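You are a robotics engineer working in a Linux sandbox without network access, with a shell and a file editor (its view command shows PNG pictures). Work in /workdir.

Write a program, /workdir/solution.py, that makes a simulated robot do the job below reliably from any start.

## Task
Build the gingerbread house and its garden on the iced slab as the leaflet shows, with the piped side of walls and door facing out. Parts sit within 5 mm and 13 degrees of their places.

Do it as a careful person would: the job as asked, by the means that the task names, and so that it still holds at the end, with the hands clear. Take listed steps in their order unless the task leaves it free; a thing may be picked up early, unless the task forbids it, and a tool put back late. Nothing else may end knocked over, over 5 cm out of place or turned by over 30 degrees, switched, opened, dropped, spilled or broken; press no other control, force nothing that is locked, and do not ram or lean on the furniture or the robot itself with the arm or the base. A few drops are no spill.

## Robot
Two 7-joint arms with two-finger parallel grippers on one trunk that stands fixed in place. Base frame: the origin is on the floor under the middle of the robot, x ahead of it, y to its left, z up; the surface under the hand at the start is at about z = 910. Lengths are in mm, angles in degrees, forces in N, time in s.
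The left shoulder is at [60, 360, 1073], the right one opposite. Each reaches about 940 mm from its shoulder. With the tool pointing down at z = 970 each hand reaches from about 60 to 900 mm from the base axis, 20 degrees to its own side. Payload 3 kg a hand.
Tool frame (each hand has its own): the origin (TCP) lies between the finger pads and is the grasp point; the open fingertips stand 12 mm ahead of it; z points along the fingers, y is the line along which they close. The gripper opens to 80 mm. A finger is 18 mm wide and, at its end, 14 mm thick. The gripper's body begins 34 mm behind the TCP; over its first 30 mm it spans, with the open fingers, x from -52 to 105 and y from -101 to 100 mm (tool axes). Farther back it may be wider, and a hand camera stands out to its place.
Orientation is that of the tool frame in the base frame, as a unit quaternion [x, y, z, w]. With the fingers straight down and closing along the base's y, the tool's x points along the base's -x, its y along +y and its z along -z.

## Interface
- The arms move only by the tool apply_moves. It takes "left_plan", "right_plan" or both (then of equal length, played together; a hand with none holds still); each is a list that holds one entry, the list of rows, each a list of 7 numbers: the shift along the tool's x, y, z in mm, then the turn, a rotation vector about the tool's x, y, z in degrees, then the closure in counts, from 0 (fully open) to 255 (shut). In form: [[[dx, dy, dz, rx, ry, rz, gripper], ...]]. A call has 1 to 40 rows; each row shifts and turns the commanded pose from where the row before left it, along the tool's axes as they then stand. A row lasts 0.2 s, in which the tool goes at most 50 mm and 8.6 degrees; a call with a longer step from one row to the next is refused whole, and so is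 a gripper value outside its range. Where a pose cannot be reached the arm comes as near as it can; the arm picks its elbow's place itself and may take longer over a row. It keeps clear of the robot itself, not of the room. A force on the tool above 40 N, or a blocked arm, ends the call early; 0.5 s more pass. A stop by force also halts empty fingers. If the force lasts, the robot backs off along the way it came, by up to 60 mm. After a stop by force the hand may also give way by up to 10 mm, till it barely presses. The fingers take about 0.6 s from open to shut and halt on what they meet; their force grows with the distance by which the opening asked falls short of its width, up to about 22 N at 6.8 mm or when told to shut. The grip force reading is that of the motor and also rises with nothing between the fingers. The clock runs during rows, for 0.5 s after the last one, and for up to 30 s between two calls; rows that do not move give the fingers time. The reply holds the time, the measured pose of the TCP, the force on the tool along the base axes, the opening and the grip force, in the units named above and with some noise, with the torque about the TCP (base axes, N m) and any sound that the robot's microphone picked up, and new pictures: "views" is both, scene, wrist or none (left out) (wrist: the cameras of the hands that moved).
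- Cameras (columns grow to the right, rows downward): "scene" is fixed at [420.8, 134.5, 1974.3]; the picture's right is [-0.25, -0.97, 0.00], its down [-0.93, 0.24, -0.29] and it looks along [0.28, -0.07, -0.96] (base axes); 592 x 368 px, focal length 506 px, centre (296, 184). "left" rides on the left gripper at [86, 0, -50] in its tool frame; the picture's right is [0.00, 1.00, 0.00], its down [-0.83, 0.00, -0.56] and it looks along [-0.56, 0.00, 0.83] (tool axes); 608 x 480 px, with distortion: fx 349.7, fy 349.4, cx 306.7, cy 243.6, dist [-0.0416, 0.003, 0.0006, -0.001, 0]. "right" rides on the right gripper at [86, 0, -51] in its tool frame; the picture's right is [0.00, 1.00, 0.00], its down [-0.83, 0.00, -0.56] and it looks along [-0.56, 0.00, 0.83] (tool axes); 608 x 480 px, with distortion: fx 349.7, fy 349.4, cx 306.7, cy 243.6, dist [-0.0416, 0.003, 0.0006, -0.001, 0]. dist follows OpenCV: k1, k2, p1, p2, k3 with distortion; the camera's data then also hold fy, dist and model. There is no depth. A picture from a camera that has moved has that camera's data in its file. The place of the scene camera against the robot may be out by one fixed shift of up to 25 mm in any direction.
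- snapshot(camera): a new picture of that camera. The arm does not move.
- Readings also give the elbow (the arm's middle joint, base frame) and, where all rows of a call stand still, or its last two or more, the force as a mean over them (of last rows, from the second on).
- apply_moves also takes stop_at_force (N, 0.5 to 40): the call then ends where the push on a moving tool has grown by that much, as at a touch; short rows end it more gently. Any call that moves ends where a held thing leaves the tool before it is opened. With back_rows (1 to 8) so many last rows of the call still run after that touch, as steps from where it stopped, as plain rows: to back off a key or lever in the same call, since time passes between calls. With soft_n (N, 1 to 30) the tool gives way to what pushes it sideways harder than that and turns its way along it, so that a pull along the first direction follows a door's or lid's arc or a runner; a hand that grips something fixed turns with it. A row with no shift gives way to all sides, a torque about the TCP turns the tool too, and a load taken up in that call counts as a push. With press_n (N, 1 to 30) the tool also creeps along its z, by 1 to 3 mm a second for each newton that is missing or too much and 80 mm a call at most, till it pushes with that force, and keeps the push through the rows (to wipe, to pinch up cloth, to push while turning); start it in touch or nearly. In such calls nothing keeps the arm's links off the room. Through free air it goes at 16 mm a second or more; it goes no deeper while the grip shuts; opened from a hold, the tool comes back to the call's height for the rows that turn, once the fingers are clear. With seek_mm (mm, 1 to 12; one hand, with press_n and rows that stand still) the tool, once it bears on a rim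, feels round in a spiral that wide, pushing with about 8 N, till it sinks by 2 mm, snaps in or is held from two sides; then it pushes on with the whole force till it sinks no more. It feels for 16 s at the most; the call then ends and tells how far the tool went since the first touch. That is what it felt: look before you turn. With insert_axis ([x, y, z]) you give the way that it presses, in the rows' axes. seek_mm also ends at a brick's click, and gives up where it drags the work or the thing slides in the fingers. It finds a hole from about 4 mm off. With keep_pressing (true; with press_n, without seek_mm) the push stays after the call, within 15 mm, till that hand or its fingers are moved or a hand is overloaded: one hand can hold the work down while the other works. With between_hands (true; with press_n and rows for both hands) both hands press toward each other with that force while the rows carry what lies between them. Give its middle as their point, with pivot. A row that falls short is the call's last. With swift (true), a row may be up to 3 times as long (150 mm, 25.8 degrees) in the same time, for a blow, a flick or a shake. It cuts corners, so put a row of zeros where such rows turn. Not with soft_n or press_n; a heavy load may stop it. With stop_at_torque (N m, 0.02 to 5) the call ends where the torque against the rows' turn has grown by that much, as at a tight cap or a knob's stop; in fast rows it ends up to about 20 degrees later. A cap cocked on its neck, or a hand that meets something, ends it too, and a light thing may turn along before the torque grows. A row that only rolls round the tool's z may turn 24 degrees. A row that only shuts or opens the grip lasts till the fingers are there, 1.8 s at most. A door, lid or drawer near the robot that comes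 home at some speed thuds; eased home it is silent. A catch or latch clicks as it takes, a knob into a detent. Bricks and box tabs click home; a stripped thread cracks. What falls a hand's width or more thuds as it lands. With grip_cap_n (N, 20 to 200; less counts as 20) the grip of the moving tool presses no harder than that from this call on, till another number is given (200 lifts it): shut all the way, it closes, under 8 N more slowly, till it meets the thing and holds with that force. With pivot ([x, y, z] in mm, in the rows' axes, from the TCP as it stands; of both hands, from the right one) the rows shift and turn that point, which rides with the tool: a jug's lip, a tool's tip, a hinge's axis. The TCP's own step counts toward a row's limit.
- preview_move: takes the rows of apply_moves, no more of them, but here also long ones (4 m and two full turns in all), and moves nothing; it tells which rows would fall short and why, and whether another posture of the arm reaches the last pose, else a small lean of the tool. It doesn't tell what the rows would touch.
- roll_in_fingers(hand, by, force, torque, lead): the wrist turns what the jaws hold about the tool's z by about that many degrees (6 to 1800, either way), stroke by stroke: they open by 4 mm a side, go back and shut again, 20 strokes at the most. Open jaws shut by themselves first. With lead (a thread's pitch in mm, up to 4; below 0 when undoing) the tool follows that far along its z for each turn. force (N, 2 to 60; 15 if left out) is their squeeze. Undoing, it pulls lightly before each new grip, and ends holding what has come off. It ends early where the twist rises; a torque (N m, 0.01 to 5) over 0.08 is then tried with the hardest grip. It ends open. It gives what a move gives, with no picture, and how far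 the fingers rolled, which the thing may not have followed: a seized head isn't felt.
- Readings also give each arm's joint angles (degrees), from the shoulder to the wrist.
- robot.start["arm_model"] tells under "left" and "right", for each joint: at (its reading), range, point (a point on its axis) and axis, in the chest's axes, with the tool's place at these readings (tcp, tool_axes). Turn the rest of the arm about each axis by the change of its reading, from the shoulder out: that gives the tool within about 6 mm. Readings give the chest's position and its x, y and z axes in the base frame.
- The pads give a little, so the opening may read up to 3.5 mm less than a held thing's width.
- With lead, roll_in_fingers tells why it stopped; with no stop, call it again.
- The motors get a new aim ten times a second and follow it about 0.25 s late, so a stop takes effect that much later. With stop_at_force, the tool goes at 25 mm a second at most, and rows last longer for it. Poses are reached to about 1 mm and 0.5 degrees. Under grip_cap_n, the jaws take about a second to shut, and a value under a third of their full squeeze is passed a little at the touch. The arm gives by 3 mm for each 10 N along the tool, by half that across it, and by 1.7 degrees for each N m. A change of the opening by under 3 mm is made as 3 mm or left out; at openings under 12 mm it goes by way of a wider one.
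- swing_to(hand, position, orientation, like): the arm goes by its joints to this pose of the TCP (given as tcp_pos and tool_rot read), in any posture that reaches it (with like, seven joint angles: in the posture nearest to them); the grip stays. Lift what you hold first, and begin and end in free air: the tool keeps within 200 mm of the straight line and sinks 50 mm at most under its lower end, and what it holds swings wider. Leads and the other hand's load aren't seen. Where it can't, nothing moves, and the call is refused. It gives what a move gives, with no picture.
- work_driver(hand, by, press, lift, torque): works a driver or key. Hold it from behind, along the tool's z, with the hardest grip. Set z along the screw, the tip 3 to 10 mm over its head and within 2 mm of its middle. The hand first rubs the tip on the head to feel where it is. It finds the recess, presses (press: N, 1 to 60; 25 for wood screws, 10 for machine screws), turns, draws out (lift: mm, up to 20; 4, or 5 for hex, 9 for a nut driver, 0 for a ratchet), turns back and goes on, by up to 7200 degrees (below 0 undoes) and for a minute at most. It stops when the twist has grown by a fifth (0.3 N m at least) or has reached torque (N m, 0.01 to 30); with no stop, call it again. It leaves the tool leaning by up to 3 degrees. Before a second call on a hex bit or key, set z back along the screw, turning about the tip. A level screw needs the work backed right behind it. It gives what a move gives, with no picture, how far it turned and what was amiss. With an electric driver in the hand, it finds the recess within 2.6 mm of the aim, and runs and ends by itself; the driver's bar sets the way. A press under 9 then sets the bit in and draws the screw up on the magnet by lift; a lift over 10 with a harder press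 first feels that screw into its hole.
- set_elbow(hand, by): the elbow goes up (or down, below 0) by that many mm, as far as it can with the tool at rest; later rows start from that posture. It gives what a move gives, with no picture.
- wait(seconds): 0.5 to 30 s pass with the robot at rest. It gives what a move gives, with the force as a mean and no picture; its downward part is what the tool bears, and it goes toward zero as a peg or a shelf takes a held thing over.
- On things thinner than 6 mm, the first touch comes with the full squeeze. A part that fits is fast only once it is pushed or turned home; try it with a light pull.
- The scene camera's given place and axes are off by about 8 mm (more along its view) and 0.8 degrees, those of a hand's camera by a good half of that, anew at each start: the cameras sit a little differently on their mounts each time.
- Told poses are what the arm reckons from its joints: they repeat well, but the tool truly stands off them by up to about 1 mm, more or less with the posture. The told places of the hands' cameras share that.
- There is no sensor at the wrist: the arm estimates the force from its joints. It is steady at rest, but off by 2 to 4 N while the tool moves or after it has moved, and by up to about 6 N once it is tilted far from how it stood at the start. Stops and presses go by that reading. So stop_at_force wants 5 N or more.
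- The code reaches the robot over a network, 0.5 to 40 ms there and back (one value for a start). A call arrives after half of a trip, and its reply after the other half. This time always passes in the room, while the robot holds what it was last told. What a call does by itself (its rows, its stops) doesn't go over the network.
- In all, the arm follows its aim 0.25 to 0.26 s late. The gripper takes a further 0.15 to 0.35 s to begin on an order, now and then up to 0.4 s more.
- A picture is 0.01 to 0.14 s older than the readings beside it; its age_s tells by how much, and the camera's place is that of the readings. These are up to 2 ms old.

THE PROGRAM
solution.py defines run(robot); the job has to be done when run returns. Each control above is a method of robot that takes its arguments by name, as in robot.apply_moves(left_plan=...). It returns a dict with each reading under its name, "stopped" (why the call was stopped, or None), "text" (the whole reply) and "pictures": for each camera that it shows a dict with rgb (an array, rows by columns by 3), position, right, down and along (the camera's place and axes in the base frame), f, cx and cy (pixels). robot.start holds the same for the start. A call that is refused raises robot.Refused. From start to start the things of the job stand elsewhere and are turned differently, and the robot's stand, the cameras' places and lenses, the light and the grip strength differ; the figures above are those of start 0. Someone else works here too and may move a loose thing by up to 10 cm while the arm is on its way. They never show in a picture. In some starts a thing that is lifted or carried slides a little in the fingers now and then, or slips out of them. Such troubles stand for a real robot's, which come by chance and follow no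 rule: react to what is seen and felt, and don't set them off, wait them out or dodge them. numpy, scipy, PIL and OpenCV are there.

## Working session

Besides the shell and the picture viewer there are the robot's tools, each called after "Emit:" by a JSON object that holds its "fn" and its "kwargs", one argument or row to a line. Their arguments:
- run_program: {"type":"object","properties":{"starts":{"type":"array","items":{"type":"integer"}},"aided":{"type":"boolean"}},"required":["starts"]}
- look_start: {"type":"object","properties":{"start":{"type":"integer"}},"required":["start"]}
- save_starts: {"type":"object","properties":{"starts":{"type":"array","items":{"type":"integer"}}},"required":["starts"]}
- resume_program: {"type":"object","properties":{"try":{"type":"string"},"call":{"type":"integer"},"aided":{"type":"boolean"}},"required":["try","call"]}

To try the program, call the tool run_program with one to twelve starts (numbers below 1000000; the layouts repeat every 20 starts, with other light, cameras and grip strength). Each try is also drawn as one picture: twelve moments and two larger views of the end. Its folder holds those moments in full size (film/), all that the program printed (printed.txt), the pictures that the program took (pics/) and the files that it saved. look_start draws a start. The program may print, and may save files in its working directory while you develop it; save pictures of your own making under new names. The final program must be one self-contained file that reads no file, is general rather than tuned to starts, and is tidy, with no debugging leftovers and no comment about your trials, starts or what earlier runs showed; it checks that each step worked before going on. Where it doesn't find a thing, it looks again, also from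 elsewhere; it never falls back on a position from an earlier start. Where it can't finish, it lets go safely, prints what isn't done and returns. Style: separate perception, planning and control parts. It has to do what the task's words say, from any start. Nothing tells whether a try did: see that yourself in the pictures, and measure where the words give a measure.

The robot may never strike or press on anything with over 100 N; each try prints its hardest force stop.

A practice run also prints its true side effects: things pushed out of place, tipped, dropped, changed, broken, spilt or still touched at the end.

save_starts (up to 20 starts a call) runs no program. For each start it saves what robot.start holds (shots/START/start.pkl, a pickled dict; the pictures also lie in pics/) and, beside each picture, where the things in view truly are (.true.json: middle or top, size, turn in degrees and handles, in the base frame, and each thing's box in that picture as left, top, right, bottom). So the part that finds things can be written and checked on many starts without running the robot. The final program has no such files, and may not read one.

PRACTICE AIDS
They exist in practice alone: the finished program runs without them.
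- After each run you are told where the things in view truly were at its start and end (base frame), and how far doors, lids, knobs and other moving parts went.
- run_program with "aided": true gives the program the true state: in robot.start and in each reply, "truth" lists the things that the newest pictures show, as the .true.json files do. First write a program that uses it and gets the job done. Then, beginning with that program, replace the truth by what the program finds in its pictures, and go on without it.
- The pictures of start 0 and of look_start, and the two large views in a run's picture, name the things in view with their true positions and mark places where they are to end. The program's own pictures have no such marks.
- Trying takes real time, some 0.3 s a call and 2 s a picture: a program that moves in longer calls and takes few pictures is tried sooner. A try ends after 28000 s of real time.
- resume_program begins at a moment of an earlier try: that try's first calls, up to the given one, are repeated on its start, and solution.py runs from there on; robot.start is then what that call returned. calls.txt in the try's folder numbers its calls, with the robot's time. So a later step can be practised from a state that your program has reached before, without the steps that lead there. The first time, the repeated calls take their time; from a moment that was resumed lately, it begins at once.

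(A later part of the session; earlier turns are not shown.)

```bash
cd /workdir; cat src/d_planning.py
```

```text
# --------------------------------------------------------------------------------------------
# Planning: reach, clearance, routes, viewpoints and grasps
# --------------------------------------------------------------------------------------------

DOWN = turn(y=180)
STANDOFF = 60.0
FULL_REACH = 712.0
UPPER_ARM, FOREARM, WRIST_OFFSET, WRIST_TO_TCP = 326.6, 392.8, 88.0, 207.0
HAND_BALLS = np.array([(0, y, -70, 45) for y in (-68, -23, 23, 68)]
                      + [(88, 0, -70, 32), (0, 0, -15, 45), (0, 0, -140, 55), (0, 0, -215, 62)], float)
UNDERSIDE = unit(box((-1, 0, 1), (-1, 0, 1), (-1,)))


class Posture:
    """How an arm stands, elbow up, for each of a stack of tool poses."""

    def __init__(self, shoulder, poses):
        self.poses = poses = np.reshape(poses, (-1, 4, 4))
        axis = poses[:, :3, 2]
        forearm = unit(poses[:, :3, 3] - WRIST_TO_TCP * axis - shoulder)
        for _ in range(4):
            outwards = unit(forearm - axis * dot(forearm, axis))
            wrist = poses[:, :3, 3] - WRIST_TO_TCP * axis - WRIST_OFFSET * outwards
            along, span = unit(wrist - shoulder), np.linalg.norm(wrist - shoulder, axis=1, keepdims=True)
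            above, length = unit(UP - along * along[:, 2:]), np.clip(span, 200, UPPER_ARM + FOREARM - 1)
            ahead = (UPPER_ARM ** 2 - FOREARM ** 2 + length ** 2) / (2 * length)
            rise = np.sqrt(UPPER_ARM ** 2 - ahead ** 2)
            slope = np.arctan2(rise, length - ahead) + np.radians(12.1)
            forearm = along * np.cos(slope) - above * np.sin(slope)
        elbow = shoulder + ahead * along + rise * above
        self.reach, self.bend = span[:, 0], angle_between(forearm, axis)
        self.swivel = angle_between(np.cross(forearm, axis), np.cross(above, along))
        roll = np.degrees(np.arctan2(dot(outwards, poses[:, :3, 1]), -dot(outwards, poses[:, :3, 0])))[:, 0]
        self.roll = (225 - np.sign(shoulder[1]) * roll) % 360 - 225
        self.links = np.stack([elbow + (wrist - elbow) * share for share in np.linspace(0, 1, 6)], 1)

    @property
    def strain(self):
        """Zero for an easy pose, growing towards the joints' ends, and infinite beyond them."""
        shares = np.array([(self.reach - 680) / (FULL_REACH - 680), (400 - self.reach) / 100, (40 - self.bend) / 32,
                           (self.bend - 140) / 25, (self.swivel - 60) / 50, (np.abs(self.roll + 45) - 120) / 35])
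        return np.where(shares.max(0) > 1, np.inf, 2 * (np.maximum(shares, 0) ** 2).sum(0))

    @property
    def underside(self):
        return np.concatenate([self.links[:, k, None] + 70 * UNDERSIDE for k in (3, 4, 5)], 1)

    def balls(self):
        """Centres and radii of balls that cover the arm."""
        centres = np.concatenate([self.links, apply(self.poses, HAND_BALLS[:, :3])], 1)
        return centres, np.r_[np.full(self.links.shape[1], 75), HAND_BALLS[:, 3]]

    def room_from(self, other):
        """For each pose, the distance to the nearest part of another arm's postures."""
        (mine, radii), (theirs, _) = self.balls(), other.balls()
        distances = np.linalg.norm(mine[:, None, :, None] - theirs[None, :, None], axis=-1)
        return (distances - radii[:, None] - radii).min((1, 2, 3))

    def forearm_room(self, other):
        """For each pose, the forearm's distance from another arm in its pose of the same index."""
        theirs, radii = other.balls()
        return (np.linalg.norm(self.links[:, :, None] - theirs[:, None], axis=-1) - 75 - radii).min((1, 2))


class HeightMap:
    """The heights that a travelling hand has to stay above: the things' tops with a margin."""

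    CELL, CORNER, SIZE = 4.0, np.array([0.0, -900.0]), (350, 450)

    def __init__(self, things, margin, lowest):
        tops = np.full(self.SIZE, -np.inf, np.float32)
        for thing in things:
            points = apply(thing.pose, thing.shape.cloud)
            np.maximum.at(tops, self.cells(points), points[:, 2])
        width = 2 * round(margin / self.CELL) + 1
        grown = cv2.dilate(tops, cv2.getStructuringElement(cv2.MORPH_ELLIPSE, (width, width)))
        self.heights = np.maximum(grown + margin, lowest)

    def cells(self, points):
        cells = np.clip(((points[..., :2] - self.CORNER) / self.CELL).astype(int), 0, np.subtract(self.SIZE, 1))
        return cells[..., 0], cells[..., 1]

    def lift(self, posture, points):
        """How far each pose has to rise for the arm, and points that ride on the tool, to be clear."""
        points = np.concatenate([apply(posture.poses, points), posture.underside], 1)
        return np.maximum((self.heights[self.cells(points)] - points[..., 2]).max(1), 0)


def hand_points(gap):
    cloud = hand_shape(10 * int(np.ceil(gap / 10))).cloud
    return cloud[cloud[:, 2] > -112]


def stride(a, b):
    """The length of a move, with a degree counted as five millimetres."""
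    step = untwist(inverse(a) @ b)
    return max(np.linalg.norm(step[:3]), 5 * np.linalg.norm(step[3:]))


def blend(a, b, share):
    return a @ twist(share * untwist(inverse(a) @ b))


def glide(shoulder, start, end):
    """Close poses from start to end in a straight line, rolling the way that the wrist can follow."""
    tilt = aligning(start[:3, 2], end[:3, 2])
    roll = untwist(inverse(tilt @ start) @ end)[5]
    paths = []
    for way in (roll, roll - np.copysign(360, roll)):
        shares = np.linspace(0, 1, int(max(stride(start, end), 5 * abs(way)) / 12) + 2)
        paths.append(np.array([placed_at(start[:3, 3] + share * (end - start)[:3, 3],
                                         twist(share * untwist(tilt)) @ start @ turn(z=share * way)) for share in shares]))
    return min(paths, key=lambda path: np.abs(np.diff(Posture(shoulder, path).roll)).max() > 180)


def eased(shoulder, path):
    """The path with the tool leaning outwards wherever the arm would not reach otherwise."""
    path = path.copy()
    for _ in range(40):
        for k in np.nonzero(Posture(shoulder, path).reach > FULL_REACH + 1)[0]:
            axis = unit(np.cross(path[k, :3, 3] - shoulder, UP))
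            path[k] = about(path[k, :3, 3], turn(*axis)) @ path[k]
    return path


def route(shoulder, start, end, points, heights):
    """A path that rises as far as needed, crosses over all that is in the way, and comes down."""
    path = glide(shoulder, start, end)
    for _ in range(3):
        levels = path[:, 2, 3] + heights.lift(Posture(shoulder, eased(shoulder, path)), points)
        path[:, 2, 3] = np.minimum(np.maximum.accumulate(levels), np.maximum.accumulate(levels[::-1])[::-1])
        steps = np.arange(len(path))
        path[:, 2, 3] = (path[:, 2, 3] - 12 * np.abs(steps[:, None] - steps)).max(1)
    rise, descent = glide(shoulder, start, path[0]), glide(shoulder, path[-1], end)
    return np.concatenate([[start], eased(shoulder, np.concatenate([rise[1:-1], path, descent[1:-1]])), [end]])


class Viewpoints:
    """The poses from which an arm's camera can look at a point, clear of the scene and the other arm."""

    def __init__(self, shoulder, point, distances, heights, other=None):
        grid = np.array(list(itertools.product(range(-180, 180, 15), range(25, 100, 10), distances, (0, -14, 14))))
        azimuth, depression = np.radians(grid[:, :2].T)
        sights = np.c_[np.cos(depression) * np.cos(azimuth), np.cos(depression) * np.sin(azimuth), -np.sin(depression)]
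        eyes = point - grid[:, 2:3] * sights
        poses = np.tile(np.eye(4), (len(grid), 1, 1))
        poses[:, :3, :3] = Rotation.from_euler("ZY", np.c_[grid[:, 0], 124 + grid[:, 1] + grid[:, 3]], True).as_matrix()
        poses[:, :3, 3] = eyes - poses[:, :3, :3] @ CAMERA_IN_TOOL[:3, 3]
        costs = Posture(shoulder, poses).strain + np.abs(grid[:, 3]) / 20
        keep = np.nonzero(np.isfinite(costs))[0]
        posture = Posture(shoulder, poses[keep])
        free = heights.lift(posture, hand_points(80)[::3]) <= 0
        keep = keep[free if other is None else free & (posture.room_from(other) > 35)]
        self.point, self.poses, self.eyes, self.costs = point, poses[keep], eyes[keep], costs[keep]

    def nearest(self, azimuth, depression):
        """The pose that looks most nearly in the given direction."""
        wish = apply(turn(z=azimuth) @ turn(y=depression), (1, 0, 0))
        askew = (np.degrees(np.arctan2(-self.poses[:, 0, 1], self.poses[:, 1, 1])) - azimuth + 180) % 360 - 180
        return self.poses[np.argmin(self.costs + angle_between(self.point - self.eyes, wish) / 6 + np.abs(askew) / 30)]

    def best_for(self, sights, start):
        """The pose whose pictures tell most about a thing's pose.

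        Each sight gives the thing at one of its stations, the other things, and another eye that sees it there.
        """
        known = [np.diag(np.array([5, 5, 5, 8, 8, 8]) ** -2.0) + information(*sight) for sight in sights]
        costs = self.costs + np.array([stride(start, pose) for pose in self.poses]) / 500
        lever = np.r_[1, 1, 1, np.full(3, np.radians(sights[0][0].shape.radius))] ** 2
        tried = []
        for k in np.argsort(costs):
            if len(tried) < 30 and all(np.linalg.norm(self.eyes[k] - self.eyes[j]) > 70 for _, j in tried):
                doubts = [np.diag(inverse(before + information(thing, others, self.eyes[k]))) @ lever
                          for before, (thing, others, _) in zip(known, sights)]
                tried.append((3 * np.log(doubts).mean() + costs[k], k))
        return self.poses[min(tried)[1]]


def information(thing, others, eye):
    """The normal matrix that a picture from eye would add to the fit of a thing's pose."""
    total = np.zeros((6, 6))
    for colour in thing.colours:
        local, across = outline(thing, colour, others, eye)
        pull = across / dot(across, across)
        slopes = np.c_[pull, np.radians(np.cross(local - thing.shape.middle, pull))]
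        total += slopes.T @ slopes
    return total


class Surroundings:
    """The things near some poses of a part, for exact checks of a hand's clearance."""

    def __init__(self, world, part, poses):
        things, middles, backdrop = world.scene(part), apply(poses, [part.shape.middle]), world.backdrop
        near = [thing for thing in things if np.linalg.norm(thing.middle - middles, axis=-1).min() < thing.shape.radius + 170]
        self.trays = [(inverse(thing.pose), thing.shape) for thing in near if not isinstance(thing, Part)]
        self.edges, self.points = (
            np.vstack([np.zeros((0, 3))] + [apply(thing.pose, thing.shape.cloud if of_parts else thing.shape.edges[0])
                                            for thing in near if isinstance(thing, Part) == of_parts])
            for of_parts in (False, True))
        self.backdrop, self.heights = backdrop, HeightMap(things, 10, TABLE + 20)

    def room(self, pose, gap):
        """The hand's distance from the surroundings, up to 8 mm; that from table and trays counts double."""
        corners = apply(pose, hand_shape(gap).corners)
        low = corners[corners[:, 2] < TABLE + 32]
        room = 2 * min([corners[:, 2].min() - TABLE]
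                       + [shape.distance(apply(back, low)).min() for back, shape in self.trays if len(low)])
        if room > 1:
            room = min(room, hand_room(pose, gap, self.points))
        return min(room, 2 * hand_room(pose, gap, self.edges)) if room > 1 else room

    def hindrance(self, shoulder, tools):
        """For each tool pose, the cost of the arm's strain and of its nearness to the scene and the leaflet."""
        posture = Posture(shoulder, tools)
        corners = apply(inverse(self.backdrop.pose) @ tools, hand_shape(40).corners)
        depths = -self.backdrop.shape.distance(corners.reshape(-1, 3)).reshape(len(tools), -1).min(1)
        costs = np.maximum(posture.strain, Posture(shoulder, shift(z=20) @ tools).strain) + np.maximum(depths, 0) / 10
        return np.where(self.heights.lift(posture, np.zeros((0, 3))) > 0, np.inf, costs)


def hand_room(pose, gap, points):
    """The hand's distance from points, counted up to 8 mm."""
    local = pose[:3, :3].T @ (points - pose[:3, 3]).T
    x, y, z = np.abs(local[0]), np.abs(local[1]), local[2]
    near = ((z < -26) & (((x < 31) & (y < 110)) | ((y < 27) & (x < 115)))) | ((z < 20) & (x < 19) & (y < gap / 2 + 34))
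    return hand_shape(gap).distance(local.T[near]).min(initial=8.0) if near.any() else 8.0


@dataclass
class Hold:
    """An arm's grip on a part at some pose, and the opening with which the fingers come or go."""
    cost: float
    arm: object
    grip: Grip
    part: np.ndarray
    gap: int

    @property
    def tool(self):
        return self.part @ self.grip.pose


class Station:
    """One end of a part's way: the poses that it may have there, each with a cost.

    Where it is picked up, it may be lying otherwise till the fingers shut.
    """

    def __init__(self, world, part, poses, costs, lying=None):
        self.part, self.poses, self.costs, self.lying = part, poses, costs, lying
        self.around = Surroundings(world, part, poses)

    @functools.cache
    def arm_costs(self, arm, grip):
        across = np.maximum(-self.poses[:, 1, 3] * np.sign(arm.shoulder[1]), 0) / 100
        return self.around.hindrance(arm.shoulder, self.poses @ grip.pose) + self.costs + across

    def best_hold(self, arm, grip, limit):
        """The hold with this arm and grip that is easiest and has most room, if one costs less than limit."""
        best, costs = None, self.arm_costs(arm, grip)
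        for k in np.argsort(costs):
            if not costs[k] < limit:
                break
            tool = self.poses[k] @ grip.pose
            own_points = apply(self.poses[k] if self.lying is None else self.lying, self.part.shape.cloud)
            shut_room = self.around.room(tool, round(grip.width))
            for play in (9, 6, 3.5):
                gap, cost = min(80, round(grip.width + 2 * play)), costs[k] + (9 - play) / 6
                needed = max(6 / (max(limit - cost, 0) + 1), 1)
                room = min(shut_room, 2 * hand_room(tool, gap, own_points)) if cost < limit and shut_room > needed else 0
                for step in (0, 15, 35, STANDOFF):
                    for way in (tool @ shift(z=-step), shift(z=step) @ tool)[:1 + bool(step)]:
                        room = min(room, self.around.room(way, gap)) if room > needed else room
                if room > needed:
                    limit = cost + max(6 / room - 1, 0)
                    best = Hold(limit, arm, grip, self.poses[k], gap)
        return best


def source_of(world, part):
    """Where a part is picked up. A lying rod swings into line as the fingers shut."""
    poses = level(part) @ part.kind.symmetries
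    swings = (0, -12, 12, -24, 24) if part.kind is WAFERS else (0,)
    return Station(world, part, np.concatenate([about(part.middle, turn(z=swing)) @ poses for swing in swings]),
                   np.repeat(np.abs(swings) / 4, len(poses)), part.pose)


def plan_transfer(arms, source, target, limit=24.0):
    """The holds, at pick and put, with which one hand most easily takes a part from a source to a target."""
    options = [(grip.cost + source.arm_costs(arm, grip).min() + target.arm_costs(arm, grip).min(), arm, grip)
               for arm, grip in itertools.product(arms, source.part.kind.grips)]
    best = None
    for bound, arm, grip in sorted(options, key=lambda option: option[0]):
        if bound >= limit:
            break
        pick = source.best_hold(arm, grip, limit - grip.cost - target.arm_costs(arm, grip).min())
        put = pick and target.best_hold(arm, grip, limit - grip.cost - pick.cost)
        if put:
            best, limit = [pick, put], grip.cost + pick.cost + put.cost - 0.3
    return best


@functools.cache
def room_between_hands(giving, taking):
    """How near two hands on one part come to each other while one arrives and the other leaves."""
    points, other = hand_points(giving.width + 18)[::3], hand_shape(min(80, round(taking.width + 18)))
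    return min(other.distance(apply(inverse(taking.pose @ shift(z=-come)) @ giving.pose @ shift(z=-go), points)).min()
               for come, go in ((0, 0), (30, 0), (STANDOFF, 0), (0, 30), (0, STANDOFF)))


def meeting(part, pick, put, spot, heights):
    """The cost and the part's pose for passing it from one hand to the other above a spot."""
    poses = ANY_TURNS @ shift(*-part.shape.middle)
    poses[:, :3, 3] += spot
    slants = np.array([angle_between((poses @ hold.grip.pose)[:, :3, 2], -UP) for hold in (pick, put)])
    poses, costs = poses[slants.max(0) < 110], ((slants / 60) ** 2).sum(0)[slants.max(0) < 110]
    if not len(poses):
        return np.inf, None
    poses[:, 2, 3] += np.max([heights.lift(Posture(hold.arm.shoulder, poses @ hold.grip.pose), hand_shape(80).corners)
                              for hold in (pick, put)], 0)
    for back in (0, 2 * STANDOFF):
        giver, taker = (Posture(hold.arm.shoulder, poses @ hold.grip.pose @ shift(z=-back)) for hold in (pick, put))
        room = np.minimum(giver.forearm_room(taker), taker.forearm_room(giver))
        costs = costs + (giver.strain + taker.strain) / 2 + np.maximum(60 - room, 0) / 10
    return costs.min(), poses[costs.argmin()]


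def plan_handover(arms, source, target, spot, heights, limit=36.0):
    """The holds with which one hand picks a part up and gives it above a spot, and the other takes and puts it."""
    picks, puts = ([hold for arm, grip in itertools.product(arms, source.part.kind.grips)
                    for hold in [station.best_hold(arm, grip, 16)] if hold] for station in (source, target))
    pairs = [(pick.grip.cost + pick.cost + 2 * (put.grip.cost + put.cost), pick, put)
             for pick, put in itertools.product(picks, puts) if pick.arm is not put.arm]
    best = None
    for bound, pick, put in sorted(pairs, key=lambda pair: pair[0])[:600]:
        room = room_between_hands(pick.grip, put.grip) if bound < limit else 0
        if room > 5 and bound + 40 / room < limit:
            cost, pose = meeting(source.part, pick, put, spot, heights)
            if bound + 40 / room + cost < limit:
                give, take = (Hold(cost, hold.arm, hold.grip, pose, min(80, round(hold.grip.width + 18))) for hold in (pick, put))
                best, limit = [pick, give, take, put], bound + 40 / room + cost - 0.5
    return best


def level(part):
    """A part's pose; a round one is turned about its own axis so that its y axis lies level."""
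    return part.pose @ turn(z=heading(part.pose[2, :2])) if part.kind.round else part.pose


def seat_of(world, part):
    """Where a part may be let go in or just over its seat."""
    seats, lifts = world.slab.pose @ part.seat @ part.kind.symmetries, (0, 2, 4)
    return Station(world, part, np.concatenate([shift(z=lift) @ seats for lift in lifts]), np.repeat(lifts, len(seats)))


def parking_for(world, part):
    """Where a part may be let go on a free spot of the board.

    A gumdrop may lean a little, since it then drops onto its foot.
    """
    board, rest = world.board, part.kind.rests[0]
    others = np.vstack([apply(thing.pose, thing.shape.cloud) for thing in world.scene(part, board)])
    spots = apply(board.pose, box(range(-88, -57, 10), range(25, 160, 10), (0,)))
    spot = max(spots, key=lambda spot: np.linalg.norm((others - spot)[:, :2], axis=1).min())
    leans = (0, 10, 20, 30) if part.kind in GUMDROP_KINDS.values() else (0,)
    goals, costs = [], []
    for yaw, lean in itertools.product(range(0, 360, 15), leans):
        orientation = turn(z=yaw) @ turn(y=-lean) @ rest
        goal = placed_at(spot + (resting_height(part.shape, orientation) + 1) * UP, orientation) @ shift(*-part.shape.middle)
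        overhang = board.shape.distance(apply(inverse(board.pose) @ shift(z=-4) @ goal, part.shape.corners)).max()
        room = part.shape.distance(apply(inverse(goal), others)).min()
        goals.append(goal)
        costs.append((lean / 15) ** 2 + max(12 - room, 0) + max(overhang - part.shape.radius / 2, 0))
    return Station(world, part, np.array(goals), np.array(costs))


def footprint_room(tray, others, move):
    """The least distance from other things that a tray keeps while it slides by a level move."""
    points = np.vstack([apply(thing.pose, thing.shape.cloud) for thing in others])
    points = apply(inverse(tray.pose), points[points[:, 2] < TABLE + 25])
    low, high = tray.shape.corners.min(0)[:2], tray.shape.corners.max(0)[:2]
    steps = np.linspace(0, 1, 12)[:, None, None] * (move @ tray.pose[:3, :3])[:2]
    return np.maximum(low - points[:, :2] + steps, points[:, :2] - steps - high).max(2).min()


def plan_draw(tray, shoulder, point, reach, others):
    """The shortest slide of a tray, clear of other things, that brings a point on it within reach of a shoulder."""
    moves = box(range(0, -241, -8), range(-48, 49, 8), (0,))
    excess = np.linalg.norm((apply(tray.pose, point) + moves - shoulder)[:, :2], axis=1) - reach
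    costs = np.linalg.norm(moves * [1, 1.5, 1], axis=1) + 20 * np.maximum(excess, 0)
    wanted = min(footprint_room(tray, others, np.zeros(3)), 8)
    return moves[min(np.argsort(costs)[:100],
                     key=lambda k: costs[k] + 15 * max(wanted - footprint_room(tray, others, moves[k]), 0))]
```

```bash
cd /workdir; cat src/e_control.py src/f_finding.py
```

```text
# --------------------------------------------------------------------------------------------
# Control: the arms
# --------------------------------------------------------------------------------------------

HOVER = 20.0
GRIP_FORCE = 20.0
EASY_JOINTS = [0, -35, 0, 140, 0, 75, 0]


class Setback(Exception):
    """A step did not work; the message says what was seen or felt."""


def paced(path, speed):
    """The poses, one for each row, that follow a path at up to speed mm a row, gently at both ends."""
    marks = np.r_[0, np.cumsum([stride(a, b) for a, b in itertools.pairwise(path)])]
    poses, done = [], 0.0
    while done < marks[-1] - 0.01:
        done = min(done + min(speed, 7 + 0.7 * done, 4 + 0.4 * (marks[-1] - done)), marks[-1])
        k = np.searchsorted(marks, done)
        poses.append(blend(path[k - 1], path[k], (done - marks[k - 1]) / (marks[k] - marks[k - 1])))
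    return poses


class Arm:
    """One arm with its hand and camera."""

    def __init__(self, rig, side):
        self.rig, self.side, self.camera, self.closure = rig, side, Camera(), 0
        start = rig.robot.start
        self.shoulder = np.add(start["chest position"], start["arm_model"][side]["point"][0])
        self.rest = shift(390, np.sign(self.shoulder[1]) * 500, TABLE + 260) @ DOWN
        self.hand = Thing("hand", hand_shape(80))
        self.read(start)

    @property
    def pose(self):
        return self.hand.pose

    @property
    def posture(self):
        return Posture(self.shoulder, self.pose)

    def read(self, reply):
        self.gap, self.force = reply[f"{self.side}_finger_gap"], np.array(reply[f"{self.side}_wrist_force"])
        self.squeeze, self.joints = reply[f"{self.side}_finger_force"], np.array(reply[f"{self.side}_joint angles"])
        pose = shift(*reply[f"{self.side}_tcp_pos"])
        pose[:3, :3] = Rotation.from_quat(reply[f"{self.side}_tool_rot"]).as_matrix()
        self.hand.pose, self.hand.shape = pose, hand_shape(round(self.gap))

    def play(self, poses, **options):
        """Plays one row for each pose, counted from where the tool is. Returns why it stopped early, or None."""
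        stopped, last = None, self.pose
        while poses and not stopped:
            chunk, poses = poses[:40], poses[40:]
            rows = [[*map(float, untwist(inverse(a) @ b)), self.closure] for a, b in itertools.pairwise([last, *chunk])]
            reply, last = self.rig.call("apply_moves", **{f"{self.side}_plan": [rows]}, **options), chunk[-1]
            stopped = reply["stopped"] or ("out of reach" if "out of reach" in reply["text"] else None)
        return stopped

    def follow(self, path, speed):
        """Follows a path through free air to its end."""
        stopped = self.play(paced([self.pose, *path], speed) + [path[-1]])
        if not stopped and stride(self.pose, path[-1]) > 5:
            stopped = self.play(paced([self.pose, path[-1]], speed) + [path[-1]])
        if stopped or stride(self.pose, path[-1]) > 8:
            raise Setback(f"the {self.side} arm did not arrive ({stopped or 'it fell short'})")

    def feel_way(self, pose, speed=3.0, force=8.0):
        """Goes slowly straight to a pose, unless it meets something. Returns how far it stays short."""
        self.play(paced([self.pose, pose], speed) + [pose], stop_at_force=force)
        return np.linalg.norm((pose - self.pose)[:3, 3])

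    def settle(self, pose, point, tolerance=0.25):
        """Takes a pose so exactly that a point in the tool frame is within tolerance, sideways."""
        self.follow([pose], 6)
        for _ in range(4):
            error = apply(pose, point) - apply(self.pose, point)
            if np.linalg.norm(error[:2]) < tolerance:
                break
            self.follow([shift(*0.8 * error[:2]) @ self.pose], 6)

    def back_off(self):
        """Draws the fingers straight back from what lies between them."""
        self.follow([self.pose @ shift(z=-STANDOFF)], 10)

    def press(self, pose, force=17.0):
        """Goes down towards a pose till the fingertips touch, and then bears on what they touch."""
        self.feel_way(pose, 3, 6)
        for _ in range(8):
            if self.force[2] > force:
                return
            self.play([shift(z=-np.clip((force - self.force[2]) / 3, 1, 3)) @ self.pose] * 3)
        raise Setback("the fingertips find nothing to bear on")

    def set_opening(self, gap):
        """Takes the fingers to a width, or as far as what lies between them allows, and waits till they rest."""
        self.closure = round(255 * (1 - gap / 80))
        for _ in range(5):
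            before = self.gap
            if not self.play([self.pose], grip_cap_n=GRIP_FORCE) and (abs(self.gap - before) < 0.4 or self.gap > 79):
                return

    def holds(self, width, least=0.2):
        """Whether the fingers bear on something of about this width with at least a given force."""
        forces = []
        while len(forces) < 4 and sum(forces) < 4:
            self.play([self.pose])
            forces.append(self.squeeze)
        return np.mean(forces) > least and -4.5 < self.gap - width < 2.5


class Rig:
    """Both arms, kept out of each other's way."""

    def __init__(self, robot, world):
        self.robot, self.world = robot, world
        self.arms = self.left, self.right = Arm(self, "left"), Arm(self, "right")
        self.lowest = TABLE + 150

    def call(self, control, **arguments):
        """Uses one of the robot's controls and takes in the readings."""
        try:
            reply = getattr(self.robot, control)(**arguments)
        except self.robot.Refused as refusal:
            raise Setback(f"the robot refused: {refusal}") from refusal
        for arm in self.arms:
            arm.read(reply)
        return reply

    def other(self, arm):
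        return self.right if arm is self.left else self.left

    def idle_arms(self):
        return [arm for arm in self.arms if not self.world.load(arm.hand)]

    def nearer_arm(self, point):
        return min(self.idle_arms(), key=lambda arm: np.linalg.norm(point - arm.shoulder))

    def heights(self, margin):
        world = self.world
        things = [thing for thing in [*world.scene(), world.backdrop]
                  if thing.known and thing.carrier not in (self.left.hand, self.right.hand)]
        return HeightMap(things, margin, self.lowest)

    def path_to(self, arm, target):
        load = [apply(part.local, part.shape.cloud) for part in self.world.load(arm.hand)]
        points = np.vstack([hand_points(min(arm.gap, 80)), *load])
        return route(arm.shoulder, arm.pose, target, points, self.heights(14 if load else 22))

    def travel(self, arm, target):
        """Takes the hand, and what it holds, over everything to a pose; an idle arm in its way gives way."""
        if stride(arm.pose, target) < 1:
            return
        if target is not arm.rest and arm in self.idle_arms() and abs(arm.joints[2]) > 45:
            self.raise_elbow(arm)
        path = self.path_to(arm, target)
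        if target is not arm.rest:
            self.make_way(arm, path)
        arm.follow(path, 24 if self.world.load(arm.hand) else 40)

    def raise_elbow(self, arm):
        """Brings an arm whose elbow has wandered to the side back to its usual posture, at its place of rest."""
        with contextlib.suppress(Setback):
            self.withdraw(arm)
        self.call("swing_to", hand=arm.side, position=arm.rest[:3, 3].tolist(), like=EASY_JOINTS,
                  orientation=Rotation.from_matrix(arm.rest[:3, :3]).as_quat().tolist())

    def make_way(self, arm, poses):
        other = self.other(arm)
        if other in self.idle_arms() and Posture(arm.shoulder, poses).room_from(other.posture).min() < 25:
            self.withdraw(other)

    def withdraw(self, arm):
        self.travel(arm, arm.rest)

    def shot(self, arm, picture=None):
        """A new picture of an arm's camera, or a given one, with the hands as they stand."""
        picture = picture or self.robot.snapshot(camera=arm.side)["pictures"][arm.side]
        return Shot(picture, arm.camera, [Thing("hand", each.hand.shape, pose=each.pose) for each in self.arms])

    def viewpoints(self, arm, point, distances, avoided=None):
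        """Where an arm can look at a point from, clear of the given poses of the other arm."""
        other = self.other(arm)
        if avoided is None:
            avoided = other.rest if other in self.idle_arms() else other.pose
        views = Viewpoints(arm.shoulder, point, distances, self.heights(22), Posture(other.shoulder, avoided))
        if not len(views.poses):
            raise Setback(f"the {arm.side} camera cannot get a view")
        return views

    def look_from(self, arm, pose):
        self.travel(arm, pose)
        if arm.closure:
            arm.set_opening(80)
        return self.shot(arm)

    def look_at(self, arm, point, distance, azimuth, depression):
        """A picture of a point from about the given side, counted from the way that the arm points."""
        views = self.viewpoints(arm, point, (distance, 1.25 * distance))
        return self.look_from(arm, views.nearest(heading(point - arm.shoulder) + azimuth, depression))


# --------------------------------------------------------------------------------------------
# Perception with the arms: finding things and measuring where they are
# --------------------------------------------------------------------------------------------


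def yaws(limit, step, around=0.0):
    return [turn(z=around + angle) for angle in np.arange(-limit, limit + 0.1, step)]


def resting_height(shape, orientation):
    """How high the middle of a shape lies above the surface that it rests on."""
    return -apply(orientation, shape.corners - shape.middle)[:, 2].min()


@functools.lru_cache(maxsize=None)
def lying_turns(kind):
    """For each way that a part can lie, the orientations at all headings that look different."""
    ways = []
    for rest in kind.rests:
        turns = []
        for yaw in np.arange(0, 360, 7.5 if kind.shape.radius > 50 else 15 if kind.shape.radius > 20 else 30):
            alike = (turn(z=yaw) @ rest @ kind.symmetries)[:, :3, :3]
            if all(np.abs(alike - other[:3, :3]).max((1, 2)).min() > 0.05 for other in turns):
                turns.append(turn(z=yaw) @ rest)
        ways.append((rest, turns))
    return ways


def distinct(candidates):
    """Of scored poses, best first, those that do not lie where a better one does."""
    kept = []
    for score, pose in candidates:
        if all(np.linalg.norm((pose - other)[:2, 3]) > 70 for _, other in kept):
            kept.append((score, pose))
    return kept


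def misfit(part, pose):
    """How far a part is from a pose, in mm and degrees, allowing for its symmetries."""
    errors = inverse(pose) @ part.pose @ part.kind.symmetries
    angles = np.degrees(Rotation.from_matrix(errors[:, :3, :3]).magnitude())
    error, middle = errors[angles.argmin()], part.shape.middle
    angle = angle_between(error[:3, 2], UP) if part.kind.round else angles.min()
    return np.linalg.norm(apply(error, middle) - middle), angle


def seated(part, slab):
    distance, angle = misfit(part, slab.pose @ part.seat)
    return distance < 3.5 and angle < 9


class Finder:
    """Keeps the world's poses up to date from the hand cameras."""

    TILES = box((480, 700, 920), range(-550, 551, 220), (0,))

    def __init__(self, rig):
        self.rig, self.world = rig, rig.world

    def survey(self):
        """Calibrates both cameras on the slab and finds the trays and all loose parts."""
        rig, world = self.rig, self.world
        first = [rig.shot(arm, rig.robot.start["pictures"][arm.side]) for arm in rig.arms]
        self.find_slab(first)
        world.backdrop.pose = world.slab.pose
        shots = self.calibrate(rig.left, first[0]) + self.calibrate(rig.right, first[1])
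        fit([Unknown(world.slab, [3, 3, 0, 0, 0, 1], world.slab.pose)], shots, [world.slab], (2.5, 2), calibrate=True)
        rack_shots = self.find_tray(world.rack, rig.left, apply(world.slab.pose, (-60, 330, 0)))
        self.tell_gables_apart(rack_shots)
        shots += first + rack_shots + self.find_tray(world.board, rig.right, apply(world.slab.pose, (-60, -300, 0)))
        for part in world.parts:
            found = [] if part.known else self.candidates(part, shots, self.TILES, 115)
            if found and found[0][0] > 0.7:
                part.pose = found[0][1]
        rig.lowest = TABLE + 50

    def find_slab(self, shots):
        """Finds the slab's pattern of slots in the given pictures, or else in new ones."""
        slab, height = self.world.slab, TABLE + SLAB_HEIGHT / 2
        guess = slab.middle if slab.known else np.array([700.0, 0.0, height])
        others = [thing for thing in self.world.scene(slab) if thing.carrier is not slab]
        lookouts = itertools.product(((0, 0, 0), (0, 200, 0), (0, -200, 0), (-150, 0, 0)), self.rig.idle_arms())
        for step, arm in [(None, None), *lookouts]:
            if arm:
                shots = [self.rig.look_at(arm, guess + step, 380, 0, 65)]
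            centre = np.r_[guess[:2], height]
            slab.pose = sweep(SLAB, "dark", Clues(shots, others), centre, yaws(40, 2), 240, cell=2.5)[0][1]
            if fit([Unknown(slab, [20, 20, 0, 0, 0, 5], slab.pose)], shots, self.world.scene(), (10, 6, 4, 3)) > 0.4:
                return
        raise Setback("the slab is not to be seen")

    def follow_slab(self, shots):
        """Updates the slab's pose from pictures that show it. Returns how far it has moved."""
        slab = self.world.slab
        before = slab.pose
        if fit([Unknown(slab, [3, 3, 0, 0, 0, 1.5], before)], shots, self.world.scene(), (6, 3, 2)) < 0.6:
            self.find_slab(shots)
        return stride(before, slab.pose)

    def calibrate(self, arm, first):
        """Learns how a camera sits on its hand from views all round the slab, and its white from the icing."""
        slab = self.world.slab
        for _ in range(3):
            middle = apply(slab.pose, (-42, 0, 0))
            shots = [self.rig.look_at(arm, middle, 290, *side) for side in ((-90, 62), (0, 38), (0, 80), (90, 62))]
            unknown = Unknown(slab, [10, 10, 0, 0, 0, 3], slab.pose)
            fit([unknown], [first, *shots], [slab], (12, 8, 4, 2.5, 2), calibrate=True)
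            if all(match.matched >= 0.6 * match.expected for match in unknown.matches):
                break
            first, arm.camera.mount.value = shots[-1], np.zeros(6)
            self.find_slab([first])
        else:
            raise Setback(f"the {arm.side} camera's pictures of the slab do not agree")
        icing = apply(slab.pose, box(range(-160, 80, 10), range(-125, 130, 10), (0,)))
        white = np.median(np.vstack([sample(shot.rgb, pixels[None, shot.shows(pixels)])[0]
                                     for shot in shots for pixels in [shot.project(icing)]]), 0)
        arm.camera.gains = np.float32(white.mean() / white)
        return shots

    def find_tray(self, tray, arm, guess):
        """Finds the rack or the board with the parts that it holds. Returns the pictures."""
        world = self.world
        parts = world.load(tray) if tray.known else [p for p in world.parts if p.tray is tray and p.home is not None]
        places = [part.local if tray.known else part.home for part in parts]
        pieces = [(colour, apply(place, corners)) for part, place in zip(parts, places) for colour, corners in part.shape.pieces]
        laden = Thing(tray.name, Shape(tray.shape.pieces + pieces), ("wood", "brown", "green"))
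        others = [thing for thing in world.scene(tray) if thing.carrier is not tray]
        centre, shots = np.r_[guess[:2], TABLE + resting_height(tray.shape, turn())], []
        for azimuth in (0, -50, 50, 0):
            shots.append(self.rig.look_at(arm, centre, 330, azimuth, 70))
            laden.pose = sweep(tray.shape, "wood", Clues(shots[-1:], others), centre, yaws(36, 3), 180, cell=3, rim=15)[0][1]
            centre = apply(laden.pose, tray.shape.middle)
            shots.append(self.rig.look_at(arm, centre, 300, azimuth + 40 * np.sign(arm.shoulder[1]), 55))
            if fit([Unknown(laden, [10, 10, 0, 0, 0, 4])], shots[-2:], others, (14, 8, 4, 3)) > 0.4:
                tray.pose = laden.pose
                for part, place in zip(parts, places):
                    part.carrier, part.local = tray, place
                return shots
        raise Setback(f"the {tray.name} is not to be seen")

    def refind(self, tray, arm):
        """Updates the pose of the slab, the rack or the board."""
        if tray is self.world.slab:
            self.follow_slab([self.rig.look_at(arm, tray.middle, 300, 0, 65)])
        else:
            self.find_tray(tray, arm, tray.middle)

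    def tell_gables_apart(self, shots):
        plain, starred = self.world.parts[:2]
        piping = [np.mean([sample(shot.cue("piping"), shot.project(apply(gable.pose, STAR))[None]) for shot in shots[-2:]])
                  for gable in (plain, starred)]
        if piping[0] > piping[1] + 0.15:
            plain.local, starred.local = starred.local, plain.local

    def candidates(self, part, shots, centres, radius):
        """Scored poses of a part, lying in any way near the centres, best first."""
        clues, found = Clues(shots, self.world.scene(part)), []
        for centre, (rest, turns) in itertools.product(centres, lying_turns(part.kind)):
            middle = np.r_[centre[:2], TABLE + resting_height(part.shape, rest) + 10]
            found += sweep(part.shape, part.colours[0], clues, middle, turns, radius, (-10, -4, 2, 8))[:3]
        return sorted(found, key=lambda result: -result[0])

    def recognise(self, part, shots, guesses):
        """Fits guessed poses and takes the best, if the pictures bear it out.

        Each guess is also tried back to front, or for the wafer roll one band farther along.
        """
        before, results = part.pose, []
        flips = (0,) if part.kind.two_faced else (0, 180)
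        for guess, flip, slide in itertools.product(guesses, flips, (0, -12, 12) if part.kind is WAFERS else (0,)):
            part.pose = about(apply(guess, part.shape.middle), turn(z=flip)) @ guess @ shift(z=slide)
            unknown = Unknown(part, [6, 6, 4, 4, 4, 8])
            fit([unknown], shots, self.world.scene(), (10, 6, 3, 2))
            results.append((2 * unknown.matched - unknown.expected, unknown.support, part.pose))
        _, support, pose = max(results, key=lambda result: result[0])
        part.pose = pose if support > 0.6 else before
        return support > 0.6

    def inspect(self, part):
        """Looks closely at the place where a part is thought to be. Returns the pictures, if it is there."""
        point, arm = part.middle, self.rig.nearer_arm(part.middle)
        shots = [self.rig.look_at(arm, point, 190, *side) for side in ((-40, 55), (40, 55))]
        if part.carrier and self.recognise(part, shots, [part.pose]):
            return shots
        shots.append(self.rig.look_at(arm, point, 190, 0, 85))
        guesses = [part.pose] + [pose for _, pose in self.candidates(part, shots, [point], 50)[:7]]
        if self.recognise(part, shots, guesses):
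            part.put_on(None)
            return shots
        return None

    def locate(self, part):
        """Finds out exactly where a part is, searching if need be. Returns the pictures that show it."""
        carrier = part.carrier
        shots = part.known and self.inspect(part)
        if not shots and carrier:
            self.refind(carrier, self.rig.nearer_arm(carrier.middle))
            shots = self.inspect(part)
        return shots or self.search(part)

    def search(self, part):
        """Looks over the table for a part, beginning where it was last."""
        start = (part if part.known else part.tray).middle
        spots = [np.r_[start[:2], TABLE + 15], *sorted(box((560, 800), (-420, -140, 140, 420), (TABLE + 15,)),
                                                     key=lambda spot: np.linalg.norm(spot - start))]
        for spot in spots:
            part.forget()
            arm = self.rig.nearer_arm(spot)
            shots = [self.rig.look_at(arm, spot, 320, *side) for side in ((-45, 60), (0, 80), (45, 60))]
            for score, pose in distinct(self.candidates(part, shots, spot + box((-90, 90), (-90, 90), (0,)), 95))[:2]:
                part.pose = pose
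                found = score > 0.5 and self.inspect(part)
                if found:
                    return found
        part.forget()
        raise Setback("it is nowhere to be seen")

    def confirm(self, part, shots, shot):
        """Refines a part's pose with one more picture, which must still show it there."""
        unknown = Unknown(part, [3, 3, 3, 3, 3, 5])
        fit([unknown], [*shots, shot], self.world.scene(), (5, 3, 2))
        latest = [match for match in unknown.matches if match.shot is shot]
        if sum(match.matched for match in latest) < 0.4 * sum(match.expected for match in latest):
            raise Setback("it is no longer where it was")

    def measure(self, part, grip, holder, watcher, doubt=1.0):
        """Measures a held part against the slab, with the holder's camera and the other one.

        The pads leave it free only to slide and turn between them, by about doubt mm and degrees.
        """
        shots, slab, scene = [self.rig.shot(watcher), self.rig.shot(holder)], self.world.slab, self.world.scene()
        before = twist(untwist(part.local @ grip.pose) * [1, 0, 1, 0, 1, 0]) @ inverse(grip.pose)
        slab_before = slab.pose
        for slide in [None, *box((0, -8, 8), (0, 8), (0, -15, 15))]:
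            part.local, slab.pose = before, slab_before
            if slide is not None:
                part.local, doubt = twist([slide[0], 0, slide[1], 0, slide[2], 0]) @ before, 3.0
                fit([Unknown(part, [8, 0, 8, 0, 15, 0], holder.pose)], shots[:1], scene, (12, 8, 4))
            unknowns = [Unknown(part, [doubt, 0.5, doubt, 0.6, 1.5 * doubt, 0.6], holder.pose),
                        Unknown(slab, [1, 1, 0, 0, 0, 0.3], slab.pose)]
            fit(unknowns, shots, scene, (8, 4, 2.5, 2))
            if unknowns[0].support > 0.6 and unknowns[1].support > 0.4:
                return
        part.local, slab.pose = before, slab_before
        raise Setback("it is not seen in the fingers" if unknowns[1].support > 0.4 else "the slab is no longer where it was")

    def in_place(self, part, shots):
        """Whether pictures show a part in its place on the slab."""
        slab = self.world.slab
        unknowns = [Unknown(part, [2, 2, 2, 4, 4, 4]), Unknown(slab, [1, 1, 0, 0, 0, 0.3], slab.pose)]
        part.put_on(None)
        support = fit(unknowns, shots, self.world.scene(), (6, 4, 2.5, 2))
        part.put_on(slab)
        return support > 0.5 and seated(part, slab)
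```

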